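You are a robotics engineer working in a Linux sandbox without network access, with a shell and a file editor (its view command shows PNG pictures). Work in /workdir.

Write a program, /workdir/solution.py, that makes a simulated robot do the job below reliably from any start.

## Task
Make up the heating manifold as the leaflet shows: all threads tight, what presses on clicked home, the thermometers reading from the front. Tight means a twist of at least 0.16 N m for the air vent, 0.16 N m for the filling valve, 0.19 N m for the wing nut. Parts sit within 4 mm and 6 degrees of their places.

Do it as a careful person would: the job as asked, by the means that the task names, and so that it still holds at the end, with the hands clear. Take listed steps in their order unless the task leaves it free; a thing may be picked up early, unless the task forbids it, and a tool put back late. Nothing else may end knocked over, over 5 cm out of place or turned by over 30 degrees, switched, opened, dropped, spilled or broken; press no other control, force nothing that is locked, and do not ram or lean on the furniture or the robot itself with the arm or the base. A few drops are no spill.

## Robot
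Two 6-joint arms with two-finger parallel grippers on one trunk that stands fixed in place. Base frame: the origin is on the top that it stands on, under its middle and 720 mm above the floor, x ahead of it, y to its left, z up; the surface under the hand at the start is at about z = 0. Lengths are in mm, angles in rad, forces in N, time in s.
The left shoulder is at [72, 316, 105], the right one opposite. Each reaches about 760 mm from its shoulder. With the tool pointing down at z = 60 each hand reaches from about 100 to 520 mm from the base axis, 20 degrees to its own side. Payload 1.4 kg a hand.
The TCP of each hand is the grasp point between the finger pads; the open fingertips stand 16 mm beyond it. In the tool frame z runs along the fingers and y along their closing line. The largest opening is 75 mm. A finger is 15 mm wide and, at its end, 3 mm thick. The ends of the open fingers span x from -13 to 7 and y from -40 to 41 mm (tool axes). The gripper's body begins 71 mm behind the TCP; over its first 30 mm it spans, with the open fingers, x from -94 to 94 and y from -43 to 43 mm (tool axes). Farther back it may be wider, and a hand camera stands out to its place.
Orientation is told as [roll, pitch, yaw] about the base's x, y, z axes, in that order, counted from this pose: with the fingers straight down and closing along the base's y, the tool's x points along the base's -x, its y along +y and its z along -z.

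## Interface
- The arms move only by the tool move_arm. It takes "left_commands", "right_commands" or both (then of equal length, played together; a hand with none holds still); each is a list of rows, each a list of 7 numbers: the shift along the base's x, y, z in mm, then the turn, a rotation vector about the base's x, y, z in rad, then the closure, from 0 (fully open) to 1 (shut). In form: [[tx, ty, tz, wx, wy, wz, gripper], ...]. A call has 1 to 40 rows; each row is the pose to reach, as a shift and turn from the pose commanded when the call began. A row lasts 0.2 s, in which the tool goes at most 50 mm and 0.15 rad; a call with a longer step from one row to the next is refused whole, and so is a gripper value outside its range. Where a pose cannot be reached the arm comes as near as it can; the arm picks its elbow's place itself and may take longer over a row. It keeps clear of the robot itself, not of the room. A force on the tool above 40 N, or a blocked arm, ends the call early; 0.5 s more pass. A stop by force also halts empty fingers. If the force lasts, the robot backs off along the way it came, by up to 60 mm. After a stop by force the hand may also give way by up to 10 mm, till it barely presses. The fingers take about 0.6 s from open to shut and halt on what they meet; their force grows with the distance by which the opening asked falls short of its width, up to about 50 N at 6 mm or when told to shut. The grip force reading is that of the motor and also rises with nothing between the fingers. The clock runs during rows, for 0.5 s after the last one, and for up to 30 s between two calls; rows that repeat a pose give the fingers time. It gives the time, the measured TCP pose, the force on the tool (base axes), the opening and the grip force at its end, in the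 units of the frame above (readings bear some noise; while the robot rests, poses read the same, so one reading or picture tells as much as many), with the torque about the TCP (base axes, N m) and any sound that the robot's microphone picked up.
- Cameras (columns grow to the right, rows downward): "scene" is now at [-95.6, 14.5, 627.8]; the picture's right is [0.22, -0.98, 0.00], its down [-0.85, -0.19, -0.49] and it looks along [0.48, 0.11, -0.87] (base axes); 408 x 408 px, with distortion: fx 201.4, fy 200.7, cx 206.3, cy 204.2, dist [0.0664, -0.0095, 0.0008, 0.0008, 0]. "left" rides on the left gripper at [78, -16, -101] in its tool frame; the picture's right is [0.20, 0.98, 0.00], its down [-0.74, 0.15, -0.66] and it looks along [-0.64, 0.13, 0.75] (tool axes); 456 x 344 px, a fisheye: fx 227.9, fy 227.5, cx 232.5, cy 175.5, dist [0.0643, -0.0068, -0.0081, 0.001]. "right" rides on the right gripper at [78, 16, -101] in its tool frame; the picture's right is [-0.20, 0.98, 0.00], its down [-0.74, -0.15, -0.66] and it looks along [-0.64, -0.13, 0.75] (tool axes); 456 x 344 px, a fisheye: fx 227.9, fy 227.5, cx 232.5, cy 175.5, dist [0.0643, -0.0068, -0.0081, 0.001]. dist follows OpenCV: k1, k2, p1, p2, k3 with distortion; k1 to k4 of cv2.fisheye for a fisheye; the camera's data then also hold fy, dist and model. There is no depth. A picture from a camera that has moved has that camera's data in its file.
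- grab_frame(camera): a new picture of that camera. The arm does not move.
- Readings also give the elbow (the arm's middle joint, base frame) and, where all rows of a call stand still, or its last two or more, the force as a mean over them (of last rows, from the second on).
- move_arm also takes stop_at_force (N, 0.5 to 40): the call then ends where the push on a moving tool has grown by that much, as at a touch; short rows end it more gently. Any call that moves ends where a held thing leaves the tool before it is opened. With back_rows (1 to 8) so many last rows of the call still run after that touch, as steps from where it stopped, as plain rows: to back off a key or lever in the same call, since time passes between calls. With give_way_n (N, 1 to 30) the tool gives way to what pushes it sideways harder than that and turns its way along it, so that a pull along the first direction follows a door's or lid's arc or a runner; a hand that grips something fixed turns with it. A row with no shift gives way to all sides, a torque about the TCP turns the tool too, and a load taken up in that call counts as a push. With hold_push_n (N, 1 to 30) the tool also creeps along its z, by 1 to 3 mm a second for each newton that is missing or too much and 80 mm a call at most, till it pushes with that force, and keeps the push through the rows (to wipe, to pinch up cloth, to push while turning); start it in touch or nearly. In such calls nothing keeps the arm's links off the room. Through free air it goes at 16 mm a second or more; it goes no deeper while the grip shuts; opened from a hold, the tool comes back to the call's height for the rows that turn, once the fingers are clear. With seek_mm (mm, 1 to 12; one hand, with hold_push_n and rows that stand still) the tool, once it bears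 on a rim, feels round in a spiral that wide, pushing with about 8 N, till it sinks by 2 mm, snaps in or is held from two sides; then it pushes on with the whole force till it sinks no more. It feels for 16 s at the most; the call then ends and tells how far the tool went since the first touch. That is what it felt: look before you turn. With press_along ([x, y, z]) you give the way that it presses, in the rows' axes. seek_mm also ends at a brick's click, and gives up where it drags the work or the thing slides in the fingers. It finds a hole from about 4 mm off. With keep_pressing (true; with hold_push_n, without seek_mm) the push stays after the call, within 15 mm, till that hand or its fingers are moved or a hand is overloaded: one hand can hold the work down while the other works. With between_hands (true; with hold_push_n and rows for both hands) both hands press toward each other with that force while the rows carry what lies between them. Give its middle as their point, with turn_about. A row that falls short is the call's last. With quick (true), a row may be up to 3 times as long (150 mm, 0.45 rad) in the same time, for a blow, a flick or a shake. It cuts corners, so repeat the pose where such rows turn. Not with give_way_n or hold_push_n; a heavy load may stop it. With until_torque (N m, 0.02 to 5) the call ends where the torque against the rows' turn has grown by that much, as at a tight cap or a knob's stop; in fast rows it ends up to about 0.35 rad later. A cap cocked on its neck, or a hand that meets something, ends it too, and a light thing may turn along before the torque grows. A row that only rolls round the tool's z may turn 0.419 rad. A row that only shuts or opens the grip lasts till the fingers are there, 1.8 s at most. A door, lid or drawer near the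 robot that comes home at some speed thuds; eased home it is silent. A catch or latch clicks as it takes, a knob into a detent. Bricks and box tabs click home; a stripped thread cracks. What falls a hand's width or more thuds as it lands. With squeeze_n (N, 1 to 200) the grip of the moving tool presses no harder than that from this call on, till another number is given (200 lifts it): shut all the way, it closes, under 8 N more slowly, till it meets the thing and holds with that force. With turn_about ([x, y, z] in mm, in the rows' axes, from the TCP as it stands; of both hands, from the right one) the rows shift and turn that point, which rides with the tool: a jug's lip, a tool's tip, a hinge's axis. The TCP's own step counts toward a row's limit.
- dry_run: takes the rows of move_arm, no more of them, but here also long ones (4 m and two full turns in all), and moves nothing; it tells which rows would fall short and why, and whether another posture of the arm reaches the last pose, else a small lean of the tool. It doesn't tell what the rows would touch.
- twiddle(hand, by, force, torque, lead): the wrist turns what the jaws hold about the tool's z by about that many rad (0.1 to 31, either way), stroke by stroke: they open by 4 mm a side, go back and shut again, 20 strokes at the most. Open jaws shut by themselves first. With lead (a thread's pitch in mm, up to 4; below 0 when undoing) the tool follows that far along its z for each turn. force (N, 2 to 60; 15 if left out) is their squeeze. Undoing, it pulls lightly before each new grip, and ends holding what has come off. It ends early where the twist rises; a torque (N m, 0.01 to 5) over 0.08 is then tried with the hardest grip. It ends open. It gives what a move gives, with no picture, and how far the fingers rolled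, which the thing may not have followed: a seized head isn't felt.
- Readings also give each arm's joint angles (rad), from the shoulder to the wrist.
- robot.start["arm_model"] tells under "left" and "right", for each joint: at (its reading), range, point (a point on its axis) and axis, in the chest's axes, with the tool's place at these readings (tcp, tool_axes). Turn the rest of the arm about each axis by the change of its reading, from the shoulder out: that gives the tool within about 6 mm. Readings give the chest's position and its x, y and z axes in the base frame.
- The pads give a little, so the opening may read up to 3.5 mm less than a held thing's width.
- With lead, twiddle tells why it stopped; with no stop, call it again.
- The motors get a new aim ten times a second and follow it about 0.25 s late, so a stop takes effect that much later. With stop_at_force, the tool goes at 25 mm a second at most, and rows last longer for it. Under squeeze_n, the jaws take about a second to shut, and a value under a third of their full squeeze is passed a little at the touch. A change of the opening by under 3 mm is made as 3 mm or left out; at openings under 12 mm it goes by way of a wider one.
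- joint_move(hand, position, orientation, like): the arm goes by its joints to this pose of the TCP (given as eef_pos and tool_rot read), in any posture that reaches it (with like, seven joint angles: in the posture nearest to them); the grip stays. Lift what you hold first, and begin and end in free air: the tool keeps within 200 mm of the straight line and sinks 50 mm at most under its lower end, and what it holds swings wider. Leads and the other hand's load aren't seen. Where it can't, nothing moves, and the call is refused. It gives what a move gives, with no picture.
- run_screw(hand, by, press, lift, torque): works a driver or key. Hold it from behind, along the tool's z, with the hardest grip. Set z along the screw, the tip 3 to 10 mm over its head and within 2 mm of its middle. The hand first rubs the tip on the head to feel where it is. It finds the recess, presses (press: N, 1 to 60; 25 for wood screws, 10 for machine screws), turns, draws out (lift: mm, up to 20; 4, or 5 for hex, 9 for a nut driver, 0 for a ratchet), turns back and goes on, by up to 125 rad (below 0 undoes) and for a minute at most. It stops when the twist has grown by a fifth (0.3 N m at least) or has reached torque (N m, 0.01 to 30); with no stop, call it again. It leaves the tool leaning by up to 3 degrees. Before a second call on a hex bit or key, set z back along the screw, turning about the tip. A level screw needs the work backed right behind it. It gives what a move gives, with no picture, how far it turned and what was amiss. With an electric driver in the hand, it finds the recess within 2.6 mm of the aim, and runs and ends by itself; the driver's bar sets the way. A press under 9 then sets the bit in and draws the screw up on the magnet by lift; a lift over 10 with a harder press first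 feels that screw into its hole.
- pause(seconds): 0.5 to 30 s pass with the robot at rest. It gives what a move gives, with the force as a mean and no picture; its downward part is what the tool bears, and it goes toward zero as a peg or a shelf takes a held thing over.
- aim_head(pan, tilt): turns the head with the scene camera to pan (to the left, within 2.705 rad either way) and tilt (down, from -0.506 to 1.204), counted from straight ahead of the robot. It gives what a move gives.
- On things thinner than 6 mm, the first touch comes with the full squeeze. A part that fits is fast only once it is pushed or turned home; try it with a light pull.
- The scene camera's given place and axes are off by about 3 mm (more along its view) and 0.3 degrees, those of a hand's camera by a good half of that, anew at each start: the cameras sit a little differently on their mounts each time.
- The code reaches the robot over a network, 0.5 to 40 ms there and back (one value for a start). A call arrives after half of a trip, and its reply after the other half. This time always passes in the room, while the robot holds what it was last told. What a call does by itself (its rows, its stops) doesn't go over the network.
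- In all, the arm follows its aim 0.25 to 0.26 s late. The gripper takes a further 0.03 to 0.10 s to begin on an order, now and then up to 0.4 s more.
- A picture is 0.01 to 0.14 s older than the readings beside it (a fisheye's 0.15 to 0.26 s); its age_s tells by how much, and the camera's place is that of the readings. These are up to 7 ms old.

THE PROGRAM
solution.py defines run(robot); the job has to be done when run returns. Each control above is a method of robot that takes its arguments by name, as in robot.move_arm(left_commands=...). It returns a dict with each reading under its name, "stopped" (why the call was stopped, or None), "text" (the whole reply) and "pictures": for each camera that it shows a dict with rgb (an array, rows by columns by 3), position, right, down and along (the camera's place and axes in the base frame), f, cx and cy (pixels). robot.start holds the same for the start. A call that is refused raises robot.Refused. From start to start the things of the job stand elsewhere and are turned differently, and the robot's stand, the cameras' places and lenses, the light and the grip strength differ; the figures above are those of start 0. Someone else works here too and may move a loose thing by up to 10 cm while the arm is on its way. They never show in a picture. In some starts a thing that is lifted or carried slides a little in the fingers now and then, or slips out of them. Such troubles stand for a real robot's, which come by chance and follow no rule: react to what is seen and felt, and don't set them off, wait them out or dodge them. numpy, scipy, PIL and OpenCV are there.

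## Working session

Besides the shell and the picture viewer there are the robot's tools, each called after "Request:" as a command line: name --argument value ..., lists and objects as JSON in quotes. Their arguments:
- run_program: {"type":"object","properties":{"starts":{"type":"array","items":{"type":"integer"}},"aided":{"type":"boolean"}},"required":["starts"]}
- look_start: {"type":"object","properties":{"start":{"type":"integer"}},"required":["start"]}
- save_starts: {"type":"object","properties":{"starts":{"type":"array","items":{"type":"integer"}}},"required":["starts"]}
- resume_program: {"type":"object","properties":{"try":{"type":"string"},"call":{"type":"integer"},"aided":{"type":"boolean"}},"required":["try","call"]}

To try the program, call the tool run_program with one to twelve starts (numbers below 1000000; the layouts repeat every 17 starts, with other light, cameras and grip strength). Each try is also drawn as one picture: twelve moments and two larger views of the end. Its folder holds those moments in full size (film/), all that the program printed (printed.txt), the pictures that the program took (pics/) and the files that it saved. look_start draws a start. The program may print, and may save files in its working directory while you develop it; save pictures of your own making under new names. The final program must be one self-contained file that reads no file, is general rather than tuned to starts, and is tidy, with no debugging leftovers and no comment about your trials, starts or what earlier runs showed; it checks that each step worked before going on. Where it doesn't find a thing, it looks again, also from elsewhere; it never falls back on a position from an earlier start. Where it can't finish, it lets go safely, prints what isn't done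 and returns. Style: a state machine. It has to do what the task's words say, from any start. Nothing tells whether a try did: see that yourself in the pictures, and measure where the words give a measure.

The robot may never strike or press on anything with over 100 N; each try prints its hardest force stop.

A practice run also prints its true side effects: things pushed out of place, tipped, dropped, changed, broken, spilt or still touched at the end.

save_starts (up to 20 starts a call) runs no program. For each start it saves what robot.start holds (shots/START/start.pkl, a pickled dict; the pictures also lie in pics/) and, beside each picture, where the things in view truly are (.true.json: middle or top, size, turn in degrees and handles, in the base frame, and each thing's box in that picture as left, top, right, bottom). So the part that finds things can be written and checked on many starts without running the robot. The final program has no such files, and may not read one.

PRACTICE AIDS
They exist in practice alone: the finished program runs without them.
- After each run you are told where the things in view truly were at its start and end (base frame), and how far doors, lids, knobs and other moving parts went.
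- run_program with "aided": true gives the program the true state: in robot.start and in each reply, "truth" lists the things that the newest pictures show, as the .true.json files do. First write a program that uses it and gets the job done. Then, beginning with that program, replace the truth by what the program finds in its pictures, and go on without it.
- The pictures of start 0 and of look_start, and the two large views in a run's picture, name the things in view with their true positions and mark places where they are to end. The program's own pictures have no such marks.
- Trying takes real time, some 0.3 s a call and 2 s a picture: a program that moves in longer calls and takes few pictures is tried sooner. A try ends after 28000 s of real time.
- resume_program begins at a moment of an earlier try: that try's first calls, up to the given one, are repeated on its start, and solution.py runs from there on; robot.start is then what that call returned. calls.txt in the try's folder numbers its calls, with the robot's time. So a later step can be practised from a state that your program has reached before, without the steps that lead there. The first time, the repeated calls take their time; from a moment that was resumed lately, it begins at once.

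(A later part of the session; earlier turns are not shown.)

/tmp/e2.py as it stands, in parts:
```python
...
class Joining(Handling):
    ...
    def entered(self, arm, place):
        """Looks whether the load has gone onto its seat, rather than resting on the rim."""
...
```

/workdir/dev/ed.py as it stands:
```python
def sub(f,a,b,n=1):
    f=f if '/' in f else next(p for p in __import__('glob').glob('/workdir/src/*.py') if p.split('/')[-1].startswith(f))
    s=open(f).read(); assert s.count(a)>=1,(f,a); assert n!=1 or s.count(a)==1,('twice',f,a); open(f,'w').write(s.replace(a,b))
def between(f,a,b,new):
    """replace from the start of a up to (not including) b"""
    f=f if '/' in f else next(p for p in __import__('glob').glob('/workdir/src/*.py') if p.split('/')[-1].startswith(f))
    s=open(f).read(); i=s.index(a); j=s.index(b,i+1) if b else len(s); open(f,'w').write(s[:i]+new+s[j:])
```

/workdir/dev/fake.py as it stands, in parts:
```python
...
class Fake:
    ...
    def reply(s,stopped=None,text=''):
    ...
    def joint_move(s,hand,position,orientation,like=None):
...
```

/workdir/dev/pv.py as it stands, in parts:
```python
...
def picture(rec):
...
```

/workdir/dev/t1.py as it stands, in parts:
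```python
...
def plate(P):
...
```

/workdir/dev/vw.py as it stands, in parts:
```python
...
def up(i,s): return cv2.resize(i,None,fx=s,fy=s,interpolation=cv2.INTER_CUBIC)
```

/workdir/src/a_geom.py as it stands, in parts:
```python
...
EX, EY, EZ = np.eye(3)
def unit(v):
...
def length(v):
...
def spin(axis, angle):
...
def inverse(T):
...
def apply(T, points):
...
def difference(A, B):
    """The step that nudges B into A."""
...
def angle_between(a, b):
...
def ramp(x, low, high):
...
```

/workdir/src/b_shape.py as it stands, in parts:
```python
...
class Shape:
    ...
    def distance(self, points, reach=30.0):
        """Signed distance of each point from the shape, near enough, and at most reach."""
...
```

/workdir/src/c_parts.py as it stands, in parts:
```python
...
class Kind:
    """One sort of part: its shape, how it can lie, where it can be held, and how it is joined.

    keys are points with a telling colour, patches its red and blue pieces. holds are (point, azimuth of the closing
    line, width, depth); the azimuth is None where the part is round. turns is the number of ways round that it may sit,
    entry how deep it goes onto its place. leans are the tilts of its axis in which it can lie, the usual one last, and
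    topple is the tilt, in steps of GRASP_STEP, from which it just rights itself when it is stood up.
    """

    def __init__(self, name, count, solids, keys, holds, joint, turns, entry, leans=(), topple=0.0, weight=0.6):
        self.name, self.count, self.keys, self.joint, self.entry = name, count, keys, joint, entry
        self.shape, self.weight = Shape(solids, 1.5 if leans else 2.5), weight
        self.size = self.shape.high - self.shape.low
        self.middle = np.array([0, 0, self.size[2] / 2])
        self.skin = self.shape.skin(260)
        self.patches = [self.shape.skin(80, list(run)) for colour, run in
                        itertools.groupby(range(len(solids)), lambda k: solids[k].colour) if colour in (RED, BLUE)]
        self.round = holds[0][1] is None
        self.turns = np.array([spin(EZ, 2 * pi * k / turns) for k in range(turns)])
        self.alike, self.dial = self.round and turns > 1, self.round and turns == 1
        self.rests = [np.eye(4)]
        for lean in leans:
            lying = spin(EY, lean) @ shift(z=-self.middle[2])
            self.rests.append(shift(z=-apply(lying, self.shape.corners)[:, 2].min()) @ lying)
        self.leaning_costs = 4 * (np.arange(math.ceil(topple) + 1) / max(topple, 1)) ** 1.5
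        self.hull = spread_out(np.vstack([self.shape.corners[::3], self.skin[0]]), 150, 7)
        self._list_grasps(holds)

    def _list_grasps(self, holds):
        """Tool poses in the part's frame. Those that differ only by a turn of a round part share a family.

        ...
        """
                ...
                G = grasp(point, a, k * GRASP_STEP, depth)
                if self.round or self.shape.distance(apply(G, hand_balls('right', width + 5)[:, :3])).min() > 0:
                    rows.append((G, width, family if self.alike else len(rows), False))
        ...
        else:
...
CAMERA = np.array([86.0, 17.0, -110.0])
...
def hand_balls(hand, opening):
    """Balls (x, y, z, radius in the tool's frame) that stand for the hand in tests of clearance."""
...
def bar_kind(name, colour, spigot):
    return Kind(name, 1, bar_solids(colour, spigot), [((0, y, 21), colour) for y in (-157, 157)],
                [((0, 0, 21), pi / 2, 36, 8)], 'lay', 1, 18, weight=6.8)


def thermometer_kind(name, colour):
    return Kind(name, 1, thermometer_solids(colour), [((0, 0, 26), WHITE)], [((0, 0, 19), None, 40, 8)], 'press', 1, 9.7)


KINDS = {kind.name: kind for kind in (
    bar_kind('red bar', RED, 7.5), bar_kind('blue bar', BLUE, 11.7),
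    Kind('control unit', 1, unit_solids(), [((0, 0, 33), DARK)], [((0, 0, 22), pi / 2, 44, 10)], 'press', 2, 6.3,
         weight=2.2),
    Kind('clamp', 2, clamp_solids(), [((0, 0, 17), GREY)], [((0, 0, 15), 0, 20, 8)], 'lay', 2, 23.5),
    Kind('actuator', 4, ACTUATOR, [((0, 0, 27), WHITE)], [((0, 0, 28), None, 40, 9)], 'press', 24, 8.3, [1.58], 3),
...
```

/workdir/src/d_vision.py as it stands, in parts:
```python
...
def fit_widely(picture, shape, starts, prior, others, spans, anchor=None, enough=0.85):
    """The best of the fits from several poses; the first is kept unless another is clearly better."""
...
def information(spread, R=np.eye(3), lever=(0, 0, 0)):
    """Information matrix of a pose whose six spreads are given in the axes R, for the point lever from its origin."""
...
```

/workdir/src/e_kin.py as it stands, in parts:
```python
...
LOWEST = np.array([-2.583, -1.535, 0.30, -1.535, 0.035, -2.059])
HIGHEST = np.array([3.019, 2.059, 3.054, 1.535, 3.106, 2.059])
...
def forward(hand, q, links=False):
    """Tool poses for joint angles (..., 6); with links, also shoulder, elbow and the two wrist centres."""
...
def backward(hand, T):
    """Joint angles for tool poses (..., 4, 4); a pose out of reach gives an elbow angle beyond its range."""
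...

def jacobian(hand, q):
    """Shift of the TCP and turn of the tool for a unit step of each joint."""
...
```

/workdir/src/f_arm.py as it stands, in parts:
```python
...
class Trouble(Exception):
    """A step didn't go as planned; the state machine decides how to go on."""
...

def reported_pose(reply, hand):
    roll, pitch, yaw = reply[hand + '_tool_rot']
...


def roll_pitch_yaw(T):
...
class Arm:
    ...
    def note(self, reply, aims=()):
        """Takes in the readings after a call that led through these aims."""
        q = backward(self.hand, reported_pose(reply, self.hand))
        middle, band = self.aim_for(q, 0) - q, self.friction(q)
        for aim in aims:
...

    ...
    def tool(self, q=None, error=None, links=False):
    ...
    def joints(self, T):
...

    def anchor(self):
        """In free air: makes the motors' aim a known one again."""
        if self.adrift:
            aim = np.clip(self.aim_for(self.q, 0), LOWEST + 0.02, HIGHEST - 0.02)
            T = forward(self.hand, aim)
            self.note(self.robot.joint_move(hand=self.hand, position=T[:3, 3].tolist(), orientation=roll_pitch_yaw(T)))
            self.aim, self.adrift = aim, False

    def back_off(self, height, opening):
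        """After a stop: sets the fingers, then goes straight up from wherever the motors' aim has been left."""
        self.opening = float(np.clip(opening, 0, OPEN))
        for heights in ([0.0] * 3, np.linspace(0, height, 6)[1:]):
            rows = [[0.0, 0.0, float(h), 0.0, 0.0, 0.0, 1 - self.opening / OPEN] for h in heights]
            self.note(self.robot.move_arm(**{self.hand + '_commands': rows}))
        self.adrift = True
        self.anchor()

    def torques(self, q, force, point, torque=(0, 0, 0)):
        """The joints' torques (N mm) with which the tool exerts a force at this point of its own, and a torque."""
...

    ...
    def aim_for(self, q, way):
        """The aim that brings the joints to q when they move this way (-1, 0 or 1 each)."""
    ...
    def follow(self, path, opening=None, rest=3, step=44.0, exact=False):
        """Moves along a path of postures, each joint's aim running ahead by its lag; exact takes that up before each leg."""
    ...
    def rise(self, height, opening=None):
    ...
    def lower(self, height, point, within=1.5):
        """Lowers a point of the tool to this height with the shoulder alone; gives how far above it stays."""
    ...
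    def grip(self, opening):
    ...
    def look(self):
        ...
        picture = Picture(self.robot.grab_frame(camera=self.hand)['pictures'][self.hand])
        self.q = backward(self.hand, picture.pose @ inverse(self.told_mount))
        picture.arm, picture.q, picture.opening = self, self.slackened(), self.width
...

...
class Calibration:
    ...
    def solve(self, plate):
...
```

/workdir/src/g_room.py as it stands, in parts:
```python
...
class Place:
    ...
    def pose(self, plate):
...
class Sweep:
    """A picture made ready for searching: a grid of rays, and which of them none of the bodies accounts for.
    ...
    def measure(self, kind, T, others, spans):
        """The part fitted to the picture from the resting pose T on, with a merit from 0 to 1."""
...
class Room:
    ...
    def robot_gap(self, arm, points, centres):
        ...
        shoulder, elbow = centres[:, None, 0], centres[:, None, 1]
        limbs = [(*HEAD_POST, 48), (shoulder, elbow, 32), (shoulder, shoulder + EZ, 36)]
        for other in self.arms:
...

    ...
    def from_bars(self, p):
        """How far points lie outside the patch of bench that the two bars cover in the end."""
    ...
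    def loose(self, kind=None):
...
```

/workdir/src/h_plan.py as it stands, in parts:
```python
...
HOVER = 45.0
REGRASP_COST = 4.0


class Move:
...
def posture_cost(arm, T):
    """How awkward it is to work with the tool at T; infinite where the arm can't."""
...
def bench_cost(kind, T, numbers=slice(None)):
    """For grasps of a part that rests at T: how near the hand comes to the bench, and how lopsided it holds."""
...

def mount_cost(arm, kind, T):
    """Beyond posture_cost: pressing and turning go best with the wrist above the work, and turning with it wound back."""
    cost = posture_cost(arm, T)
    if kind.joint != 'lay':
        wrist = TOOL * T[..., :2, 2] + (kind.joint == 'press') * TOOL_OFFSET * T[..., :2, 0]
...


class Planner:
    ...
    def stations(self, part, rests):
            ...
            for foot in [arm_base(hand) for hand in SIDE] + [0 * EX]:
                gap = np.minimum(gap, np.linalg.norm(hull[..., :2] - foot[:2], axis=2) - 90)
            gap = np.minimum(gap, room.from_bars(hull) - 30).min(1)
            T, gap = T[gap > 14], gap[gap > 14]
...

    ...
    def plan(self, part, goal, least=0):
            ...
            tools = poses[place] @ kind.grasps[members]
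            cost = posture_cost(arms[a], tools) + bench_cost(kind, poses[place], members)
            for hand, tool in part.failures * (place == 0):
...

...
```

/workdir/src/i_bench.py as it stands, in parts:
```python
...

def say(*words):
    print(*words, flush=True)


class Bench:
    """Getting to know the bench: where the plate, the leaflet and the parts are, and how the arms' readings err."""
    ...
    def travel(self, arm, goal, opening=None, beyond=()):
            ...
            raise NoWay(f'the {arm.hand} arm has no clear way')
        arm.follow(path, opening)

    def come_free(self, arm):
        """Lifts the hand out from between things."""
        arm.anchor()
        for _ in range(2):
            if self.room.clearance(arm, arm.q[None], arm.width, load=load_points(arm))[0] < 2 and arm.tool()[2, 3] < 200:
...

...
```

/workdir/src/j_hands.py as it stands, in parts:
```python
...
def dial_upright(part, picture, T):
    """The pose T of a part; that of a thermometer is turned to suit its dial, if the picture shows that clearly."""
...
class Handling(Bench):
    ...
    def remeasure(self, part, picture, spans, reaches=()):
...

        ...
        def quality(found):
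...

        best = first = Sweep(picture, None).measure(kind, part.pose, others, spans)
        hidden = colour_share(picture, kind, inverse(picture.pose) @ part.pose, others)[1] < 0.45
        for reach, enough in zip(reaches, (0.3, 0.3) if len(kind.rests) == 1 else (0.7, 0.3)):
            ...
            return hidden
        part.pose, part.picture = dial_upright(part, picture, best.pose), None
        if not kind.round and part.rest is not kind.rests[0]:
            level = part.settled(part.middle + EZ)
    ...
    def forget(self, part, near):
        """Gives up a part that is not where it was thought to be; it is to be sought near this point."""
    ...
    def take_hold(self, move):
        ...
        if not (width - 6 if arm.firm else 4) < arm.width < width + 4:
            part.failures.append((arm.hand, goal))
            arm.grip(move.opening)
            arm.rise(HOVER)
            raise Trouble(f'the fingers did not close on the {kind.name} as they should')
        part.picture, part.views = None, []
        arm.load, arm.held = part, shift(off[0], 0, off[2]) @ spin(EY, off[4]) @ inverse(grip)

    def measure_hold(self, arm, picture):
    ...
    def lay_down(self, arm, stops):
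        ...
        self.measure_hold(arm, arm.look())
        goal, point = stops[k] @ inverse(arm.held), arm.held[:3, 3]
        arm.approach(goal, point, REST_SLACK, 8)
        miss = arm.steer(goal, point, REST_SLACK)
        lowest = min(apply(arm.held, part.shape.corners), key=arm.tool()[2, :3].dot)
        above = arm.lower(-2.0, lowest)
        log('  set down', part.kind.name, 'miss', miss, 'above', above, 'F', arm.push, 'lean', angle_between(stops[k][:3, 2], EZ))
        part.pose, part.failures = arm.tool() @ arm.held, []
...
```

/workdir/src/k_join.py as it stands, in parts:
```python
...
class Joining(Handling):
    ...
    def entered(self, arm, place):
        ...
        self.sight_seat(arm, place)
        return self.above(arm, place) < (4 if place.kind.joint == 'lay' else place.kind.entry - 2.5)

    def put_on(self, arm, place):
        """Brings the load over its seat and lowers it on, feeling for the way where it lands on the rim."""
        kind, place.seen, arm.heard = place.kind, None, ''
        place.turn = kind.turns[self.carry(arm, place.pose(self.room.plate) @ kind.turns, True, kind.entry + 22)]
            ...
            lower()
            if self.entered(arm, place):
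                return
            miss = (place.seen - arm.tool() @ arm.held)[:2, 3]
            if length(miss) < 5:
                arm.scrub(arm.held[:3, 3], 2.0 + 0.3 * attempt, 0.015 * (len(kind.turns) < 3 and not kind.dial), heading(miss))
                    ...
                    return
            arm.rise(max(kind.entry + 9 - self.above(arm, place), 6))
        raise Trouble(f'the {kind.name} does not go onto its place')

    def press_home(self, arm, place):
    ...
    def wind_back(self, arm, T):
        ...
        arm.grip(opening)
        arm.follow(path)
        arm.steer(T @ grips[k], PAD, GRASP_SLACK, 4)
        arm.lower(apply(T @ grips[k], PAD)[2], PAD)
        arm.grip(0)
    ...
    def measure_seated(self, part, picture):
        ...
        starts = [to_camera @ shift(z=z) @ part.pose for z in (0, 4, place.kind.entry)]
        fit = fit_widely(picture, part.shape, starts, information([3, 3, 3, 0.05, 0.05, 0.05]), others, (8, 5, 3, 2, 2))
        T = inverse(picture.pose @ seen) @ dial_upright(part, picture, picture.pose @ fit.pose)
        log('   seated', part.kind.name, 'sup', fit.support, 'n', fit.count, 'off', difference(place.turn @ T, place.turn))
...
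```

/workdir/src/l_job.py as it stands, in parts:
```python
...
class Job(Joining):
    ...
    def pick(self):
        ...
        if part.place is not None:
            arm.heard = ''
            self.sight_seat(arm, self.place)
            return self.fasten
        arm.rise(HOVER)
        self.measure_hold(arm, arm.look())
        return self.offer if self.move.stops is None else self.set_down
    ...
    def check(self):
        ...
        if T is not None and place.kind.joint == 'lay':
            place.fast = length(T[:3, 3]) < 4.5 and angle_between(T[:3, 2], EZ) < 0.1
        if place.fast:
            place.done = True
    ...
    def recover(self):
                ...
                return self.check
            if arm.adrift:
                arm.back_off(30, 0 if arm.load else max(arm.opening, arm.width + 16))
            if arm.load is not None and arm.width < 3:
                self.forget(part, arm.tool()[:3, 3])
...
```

```bash
cd /workdir; PYTHONPATH=dev python3 - <<'E'
from ed import *
# --- joint readings, anchoring
sub('e_','''def jacobian(hand, q):''','''def refined(hand, q, T, spread):
    """The joint angles that best suit two rounded readings: the angles q, good to this spread, and the tool pose T."""
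    scale = np.repeat([0.05, 0.0004], 3)
    J = jacobian(hand, q) / scale[:, None]
    return q + np.linalg.solve(J.T @ J + np.eye(6) / spread ** 2, J.T @ (difference(T, forward(hand, q)) / scale))


def jacobian(hand, q):''')
sub('f_',"""        q = backward(self.hand, reported_pose(reply, self.hand))
        middle""","""        q = refined(self.hand, np.delete(reply[self.hand + '_joint angles'], 2), reported_pose(reply, self.hand), 0.0004)
        middle""")
sub('f_',"self.q = backward(self.hand, picture.pose @ inverse(self.told_mount))","self.q = refined(self.hand, self.q, picture.pose @ inverse(self.told_mount), 0.001)")
between('f_','    def anchor(self):','    def torques','''    def anchor(self):
        """Sets the motors' aim outright: move_arm only shifts it, and after a stop or a long way it is not quite known."""
        aim = np.clip(self.aim_for(self.q, 0) if self.adrift else self.aim, LOWEST + 0.01, HIGHEST - 0.01)
        T, self.adrift = forward(self.hand, aim), False
        try:
            self.note(self.robot.joint_move(hand=self.hand, position=T[:3, 3].tolist(), orientation=roll_pitch_yaw(T),
                                            like=np.insert(aim, 2, 0).tolist()))
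            self.aim = aim
        except self.robot.Refused as refusal:
            say('trouble:', refusal)

    def back_off(self, height, opening):
        """After a stop: eases off, sets the fingers and goes straight up."""
        self.anchor()
        self.grip(opening)
        self.rise(height)

''')
sub('i_','''def say(*words):
    print(*words, flush=True)


''','')
sub('f_','''def reported_pose(''','''def say(*words):
    print(*words, flush=True)


def reported_pose(''')
sub('i_',"""        arm.follow(path, opening)

""","""        arm.follow(path, opening)
        arm.anchor()

""")
sub('i_',"""        arm.anchor()
        for _ in range(2):""","""        if arm.adrift:
            arm.anchor()
        for _ in range(2):""")
sub('k_',"""        arm.follow(path)
""","""        arm.follow(path)
        arm.anchor()
""")
# --- planner
sub('g_',"(shoulder, shoulder + EZ, 36)","(shoulder, shoulder + EZ, 54)")
sub('h_',"""np.linalg.norm(hull[..., :2] - foot[:2], axis=2) - 90)
            gap = np.minimum(gap, room.from_bars(hull) - 30).min(1)""","""np.linalg.norm(hull[..., :2] - foot[:2], axis=2) - 105)
            inside = np.minimum(BENCH_HALF - np.abs(hull[..., 1] - room.plate.pose[1, 3]), hull[..., 0] - 20)
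            gap = np.min([gap, inside, room.from_bars(hull) - 30], 0).min(1)""")
sub('h_',"REGRASP_COST = 4.0\n","REGRASP_COST = 4.0\nBENCH_HALF = 530.0\n")
sub('h_',"""    cost = posture_cost(arm, T)
    if kind.joint != 'lay':""","""    cost = posture_cost(arm, T) + 1.5 * ramp(-arm.joints(T)[..., 2], -0.95, -0.5) ** 2
    if kind.joint != 'lay':""")
sub('h_','''def mount_cost(''','''def view_cost(T):
    """How poorly the camera tells where a part lies between the fingers, when it looks along the bench."""
    return 2 * ramp(-T[..., 2, :3] @ unit(CAMERA * (1, 0, 1)), -0.55, -0.2) ** 2


def mount_cost(''')
sub('h_',"cost = posture_cost(arms[a], tools) + bench_cost(kind, poses[place], members)","cost = posture_cost(arms[a], tools) + bench_cost(kind, poses[place], members) + view_cost(tools) * (place == 0)")
# --- parts
sub('c_',"[((0, 0, 21), pi / 2, 36, 8)], 'lay', 1, 18, weight=6.8)","[((0, 0, 27.5), pi / 2, 36, 8)], 'lay', 1, 18, weight=6.8, margin=3.5)")
sub('c_',"leans=(), topple=0.0, weight=0.6):","leans=(), topple=0.0, weight=0.6, margin=0.0):")
sub('c_',"self._list_grasps(holds)","self._list_grasps(holds, margin)")
sub('c_',"def _list_grasps(self, holds):","def _list_grasps(self, holds, margin):")
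sub('c_',"""                if self.round or self.shape.distance(apply(G, hand_balls('right', width + 5)[:, :3])).min() > 0:""","""                if self.round or self.shape.distance(apply(G, hand_balls('right', width + 5 + 2 * margin)[:, :3])).min() > margin:""")
sub('c_',"""when it is stood up.
""","""when it is stood up. margin is the
    least gap between the fingers and what stands out beside a hold.
""")
sub('c_',"'press', 1, 9.7)","'press', 1, 10.8)")
sub('c_',"""        self.alike, self.dial = self.round and turns > 1, self.round and turns == 1
""","""        self.alike, self.dial = self.round and turns > 1, self.round and turns == 1
        self.mix_ups = [np.eye(4)] + [spin(EZ, pi)] * (turns == 1 and not self.round)
""")
# --- handling
sub('j_',"""        best = first = Sweep(picture, None).measure(kind, part.pose, others, spans)
""","""        best = first = max((Sweep(picture, None).measure(kind, part.pose @ turn, others, spans) for turn in kind.mix_ups), key=quality)
""")
sub('j_',"""        part.pose, part.picture = dial_upright(part, picture, best.pose), None
""","""        part.pose, part.picture, part.merit = dial_upright(part, picture, best.pose), None, max(part.merit, quality(best))
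""")
sub('j_',"""            arm.rise(HOVER)
            raise Trouble(f'the fingers""","""            arm.rise(HOVER)
            if empty and part.merit < 0.35 or len(part.failures) > 3:
                self.room.phantoms.append(part)
                self.forget(part, part.middle)
            raise Trouble(f'the fingers""")
sub('j_',"""            part.failures.append((arm.hand, goal))
""","""            part.failures.append((arm.hand, goal))
            empty = arm.width < 4
""")
sub('j_',"""        goal, point = stops[k] @ inverse(arm.held), arm.held[:3, 3]
""","""        goal, point = stops[k] @ inverse(arm.held), apply(arm.held, part.kind.middle)
""")
sub('j_',"""        lowest = min(apply(arm.held, part.shape.corners), key=arm.tool()[2, :3].dot)
        above = arm.lower(-2.0, lowest)
""","""        above = arm.lower(apply(stops[k], part.kind.middle)[2] - 2, point)
""")
# --- joining
sub('k_',"""        return self.above(arm, place) < (4 if place.kind.joint == 'lay' else place.kind.entry - 2.5)
""","""        aside = length((arm.tool() @ arm.held - place.seen)[:2, 3])
        return aside < 5 and self.above(arm, place) < (4.5 if place.kind.joint == 'lay' else place.kind.entry - 2.5)
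""")
sub('k_',"kind, place.seen, arm.heard = place.kind, None, ''","kind, place.seen = place.kind, None")
sub('k_',"""            lower()
            if self.entered(arm, place):
                return
            miss =""","""            arm.heard = ''
            lower()
            if self.entered(arm, place):
                return
            miss =""")
sub('k_',"""            arm.rise(max(kind.entry + 9 - self.above(arm, place), 6))
""","""            arm.rise(max(kind.entry + 9 - self.above(arm, place), 6))
            arm.anchor()
""")
sub('k_',"""        fit = fit_widely(picture, part.shape, starts, information([3, 3, 3, 0.05, 0.05, 0.05]), others, (8, 5, 3, 2, 2))
""","""        fit = max((fit_widely(picture, part.shape, [T @ turn for T in starts], information([3, 3, 3, 0.05, 0.05, 0.05]), others,
                              (8, 5, 3, 2, 2)) for turn in part.kind.mix_ups), key=lambda fit: fit.count)
""")
sub('l_',"""            place.fast = length(T[:3, 3]) < 4.5 and angle_between(T[:3, 2], EZ) < 0.1
""","""            place.fast = length(T[:3, 3]) < 4.5 and length(difference(T, np.eye(4))[3:]) < 0.1
        elif T is not None:
            place.fast &= length(T[:2, 3]) < 8 and angle_between(T[:3, 2], EZ) < 0.2
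""")
E
cd dev; python3 - <<'E'
from tk import *
for n in('red bar','blue bar'):
    K=KINDS[n];print(n,[round(math.asin(-G[1,2]),2) for G,l in zip(K.grasps,K.loose) if not l][::2],K.loose.sum())
E
```

```text
red bar [-0.79, -0.65, -0.52, -0.39, -0.26] 4
blue bar [-0.79, -0.65, -0.52, -0.39, -0.26] 74
```

```bash
cd /workdir && ls && ls dev && wc -l src/*.py && cat dev/mk.sh dev/sk.py dev/logger.py dev/lg.sh
```

```text
bak
dev
pics
runs
shots
solution.py
src
start0
v
aimchk.py
base.py
c1.py
c2.py
c3.py
c4.py
c5.py
c6.py
cl.py
cls.py
crops.py
ed.py
ev.py
exhead.py
expl1.py
expl2.py
expl3.py
expl4.py
fake.py
flex.py
jq.py
k1.py
lag.py
lg.sh
logger.py
mk.sh
models.py
p1.py
pv.py
replay.py
rf.py
rs.py
sh.py
sk.py
sv.py
t1.py
t10.py
t11.py
t12.py
t13.py
t14.py
t15.py
t16.py
t17.py
t18.py
t19.py
t2.py
t20.py
t21.py
t22.py
t23.py
t24.py
t25.py
t26.py
t27.py
t28.py
t29.py
t3.py
t30.py
t31.py
t32.py
t33.py
t4.py
t40.py
t41.py
t42.py
t43.py
t44.py
t45.py
t46.py
t47.py
t48.py
t49.py
t5.py
t50.py
t51.py
t52.py
t6.py
t60.py
t61.py
t62.py
t63.py
t64.py
t7.py
t8.py
t9.py
tk.py
vw.py
x_a.py
x_b.py
x_joint.py
x_skip.py
x_survey.py
zoom.py
   108 src/a_geom.py
   136 src/b_shape.py
   217 src/c_parts.py
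   237 src/d_vision.py
    68 src/e_kin.py
   392 src/f_arm.py
   311 src/g_room.py
   266 src/h_plan.py
   241 src/i_bench.py
   171 src/j_hands.py
   239 src/k_join.py
   201 src/l_job.py
  2587 total
#!/bin/bash
# usage: mk.sh [extra dev files appended]
cd /workdir; cat src/*.py "$@" > solution.py
"""sk.py CAP st:group ... -> writes dev/x_skip.py"""
import sys,pickle
G=dict(A=('flow','actuator','thermo','valve','vent'),B=('unit','clamp','nut','thermo','valve','vent'),C=('unit','clamp','nut','flow','actuator'),D=('nut',),F=())
M={}
for a in sys.argv[2:]:
    st,g=a.split(':');s=pickle.load(open(f'/workdir/shots/{st}/start.pkl','rb'));M[tuple(float(v) for v in s['head pan, tilt'])]=G[g]
open('/workdir/dev/x_skip.py','w').write(f'''
_M = {M!r}
def SKIP(b): return next((v for k, v in _M.items() if length(np.array(k) - b.robot.start['head pan, tilt']) < 0.0025), ())
_choose2 = Job.choose
def choose(b): return b.finish if _ROB['t'] > {sys.argv[1]} else _choose2(b)
Job.choose = choose
''')


# ---- development logging
import pickle, time, io, base64, zlib, traceback
np.set_printoptions(precision=3, suppress=True, linewidth=200)
_LOG = open('log.txt', 'w'); _PICS = []; _T0 = time.time(); _ROB = {}
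def _fmt(x):
    if isinstance(x, (list, tuple)) and len(x) and all(isinstance(v, (int, float)) for v in x): x = np.array(x, float)
    if isinstance(x, np.ndarray) and x.ndim == 1:
        if len(x) == 6 and np.abs(x[:3]).max() > 0.2: return '[%.1f %.1f %.1f|%.3f %.3f %.3f]' % tuple(x)
        return '[' + ' '.join('%.3g' % round(v, 3) for v in x) + ']'
    return '%.3g' % round(x, 3) if isinstance(x, float) else str(x)
def log(*a):
    _LOG.write('%4.0f %3d ' % (_ROB.get('t', 0), _ROB.get('n', 0)) + ' '.join(map(_fmt, a)) + '\n'); _LOG.flush()
class Spy:
    def __init__(s, r): s._r = r; s.start = r.start; s.Refused = r.Refused; s.f = open('calls.pkl', 'wb')
    def __getattr__(s, k):
        def call(**kw):
            o = getattr(s._r, k)(**kw); _ROB['n'] = _ROB.get('n', 0) + 1; _ROB['t'] = o.get('t', _ROB.get('t', 0))
            if k == 'grab_frame': _ROB['pic'] = o['pictures'][kw['camera']]
            else:
                pickle.dump((_ROB['n'], k, kw, {a: b for a, b in o.items() if a != 'pictures'}), s.f); s.f.flush()
                odd = [l for l in o['text'].split('\n') if l and not l.startswith(('t:', 'left_', 'right_', 'chest', 'head pan', 'left joints allow', 'right joints allow', 'every row', 'stops so far'))]
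                if odd: log('    !', k, ' / '.join(odd)[:400])
            return o
        return call
_look = Arm.look; _PF = open('pics.pkl', 'wb')
def look(self):
    p = _look(self); d = dict(_ROB['pic']); d['rgb'] = cv2.imencode('.jpg', d['rgb'][..., ::-1], [cv2.IMWRITE_JPEG_QUALITY, 97, cv2.IMWRITE_JPEG_SAMPLING_FACTOR, cv2.IMWRITE_JPEG_SAMPLING_FACTOR_444])[1]
    pickle.dump(dict(n=_ROB['n'], data=d, pose=p.pose, mount=self.mount, width=self.width, hand=self.hand, q=self.slackened(), held=self.held, load=self.load and self.load.kind.name, state=_ROB['dump']() if 'dump' in _ROB else None), _PF); _PF.flush()
    return p
Arm.look = look
def dump(b):
    r = b.room
    return dict(plate=r.plate and r.plate.pose, leaflet=r.leaflet and r.leaflet.pose, parts=[(p.kind.name, p.pose, p.merit, p.place and p.place.label, any(p is a.load for a in b.arms)) for p in r.parts],
                arms=[(a.error, a.mount, a.sense, a.q) for a in b.arms], place=b.place and b.place.label)
def checkpoint(b):
    class P(pickle.Pickler):
        def persistent_id(s, o):
            if isinstance(o, type) and globals().get(o.__name__) is o: return ('g', o.__name__)
            if isinstance(o, Kind): return ('k', o.name)
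            if isinstance(o, Spy): return ('r', 0)
            if isinstance(o, Planner): return ('p', 0)
            if isinstance(o, Shape):
                if o is LEAFLET: return ('g', 'LEAFLET')
                for k in KINDS.values():
                    if k.shape is o: return ('s', k.name)
            if isinstance(o, np.ndarray) and o.ndim == 3 and o.size > 1e5: return ('z', o.shape)
    f = io.BytesIO(); P(f).dump((b, _ROB['n'])); open('ck_%04d.bin' % _ROB['n'], 'wb').write(zlib.compress(f.getvalue())); log('checkpoint', _ROB['n'])
def restore(robot, blob):
    class U(pickle.Unpickler):
        def persistent_load(s, i):
            t, v = i
            return globals()[v] if t == 'g' else KINDS[v] if t == 'k' else KINDS[v].shape if t == 's' else robot if t == 'r' else np.broadcast_to(np.float32(0), v) if t == 'z' else None
    b, _ROB['n'] = U(io.BytesIO(zlib.decompress(base64.b64decode(blob)))).load(); b.planner = Planner(b.room); _ROB['dump'] = lambda: dump(b)
    return b
CK = None
def SKIP(b): return ()
_choose, _survey = Job.choose, Job.survey
def survey(b):
    s = _survey(b); pickle.dump(dump(b), open('state.pkl', 'wb'))
    log('SURVEYED', ' '.join('%s(%d,%d)%.2f' % (p.kind.name.split()[-1][:5], *p.middle[:2], p.merit) for p in b.room.parts))
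    skip = SKIP(b); log('SKIP', skip); b.ck = -1
    for p in b.places:
        if any(w in p.label for w in skip): p.tries = 1000
    return s
def choose(b):
    n = sum(p.done for p in b.places)
    if n != getattr(b, 'ck', -1): b.ck = n; b.built = None, None; checkpoint(b)
    return _choose(b)
Job.choose, Job.survey = choose, survey
def run(robot):
    b = restore(Spy(robot), CK) if CK else Job(Spy(robot)); _ROB['dump'] = lambda: dump(b); state = b.choose if CK else None
    for _ in range(6):
        try: b.run(state); break
        except Exception:
            log('EXCEPTION', traceback.format_exc()); b.trouble = None; b.in_a_row += 2; state = b.recover
            if b.place: b.place.tries += 7
    log('END', [p.label for p in b.places if not p.done and p.tries < 1000], 'setbacks', b.setbacks)
#!/bin/bash
# lg.sh RUN ST [from to] : compact log
f=$(printf "/workdir/runs/%03d_start%d/log.txt" $1 $2)
awk -v a=${3:-0} -v b=${4:-99999} '/^ *[0-9]+ +[0-9]+ /{n=$2} n>=a && n<=b' $f | grep -v "^  File\|^    [a-z~^]\|^     *[~^]\|^$\|Traceback" | grep -v "! [a-z_]* stops so far[^/]*$" | sed 's/ sd \[.*\] w/ w/; s/  */ /g; s/0\.\([0-9][0-9][0-9]\)/.\1/g' | cut -c1-${W:-170}
```

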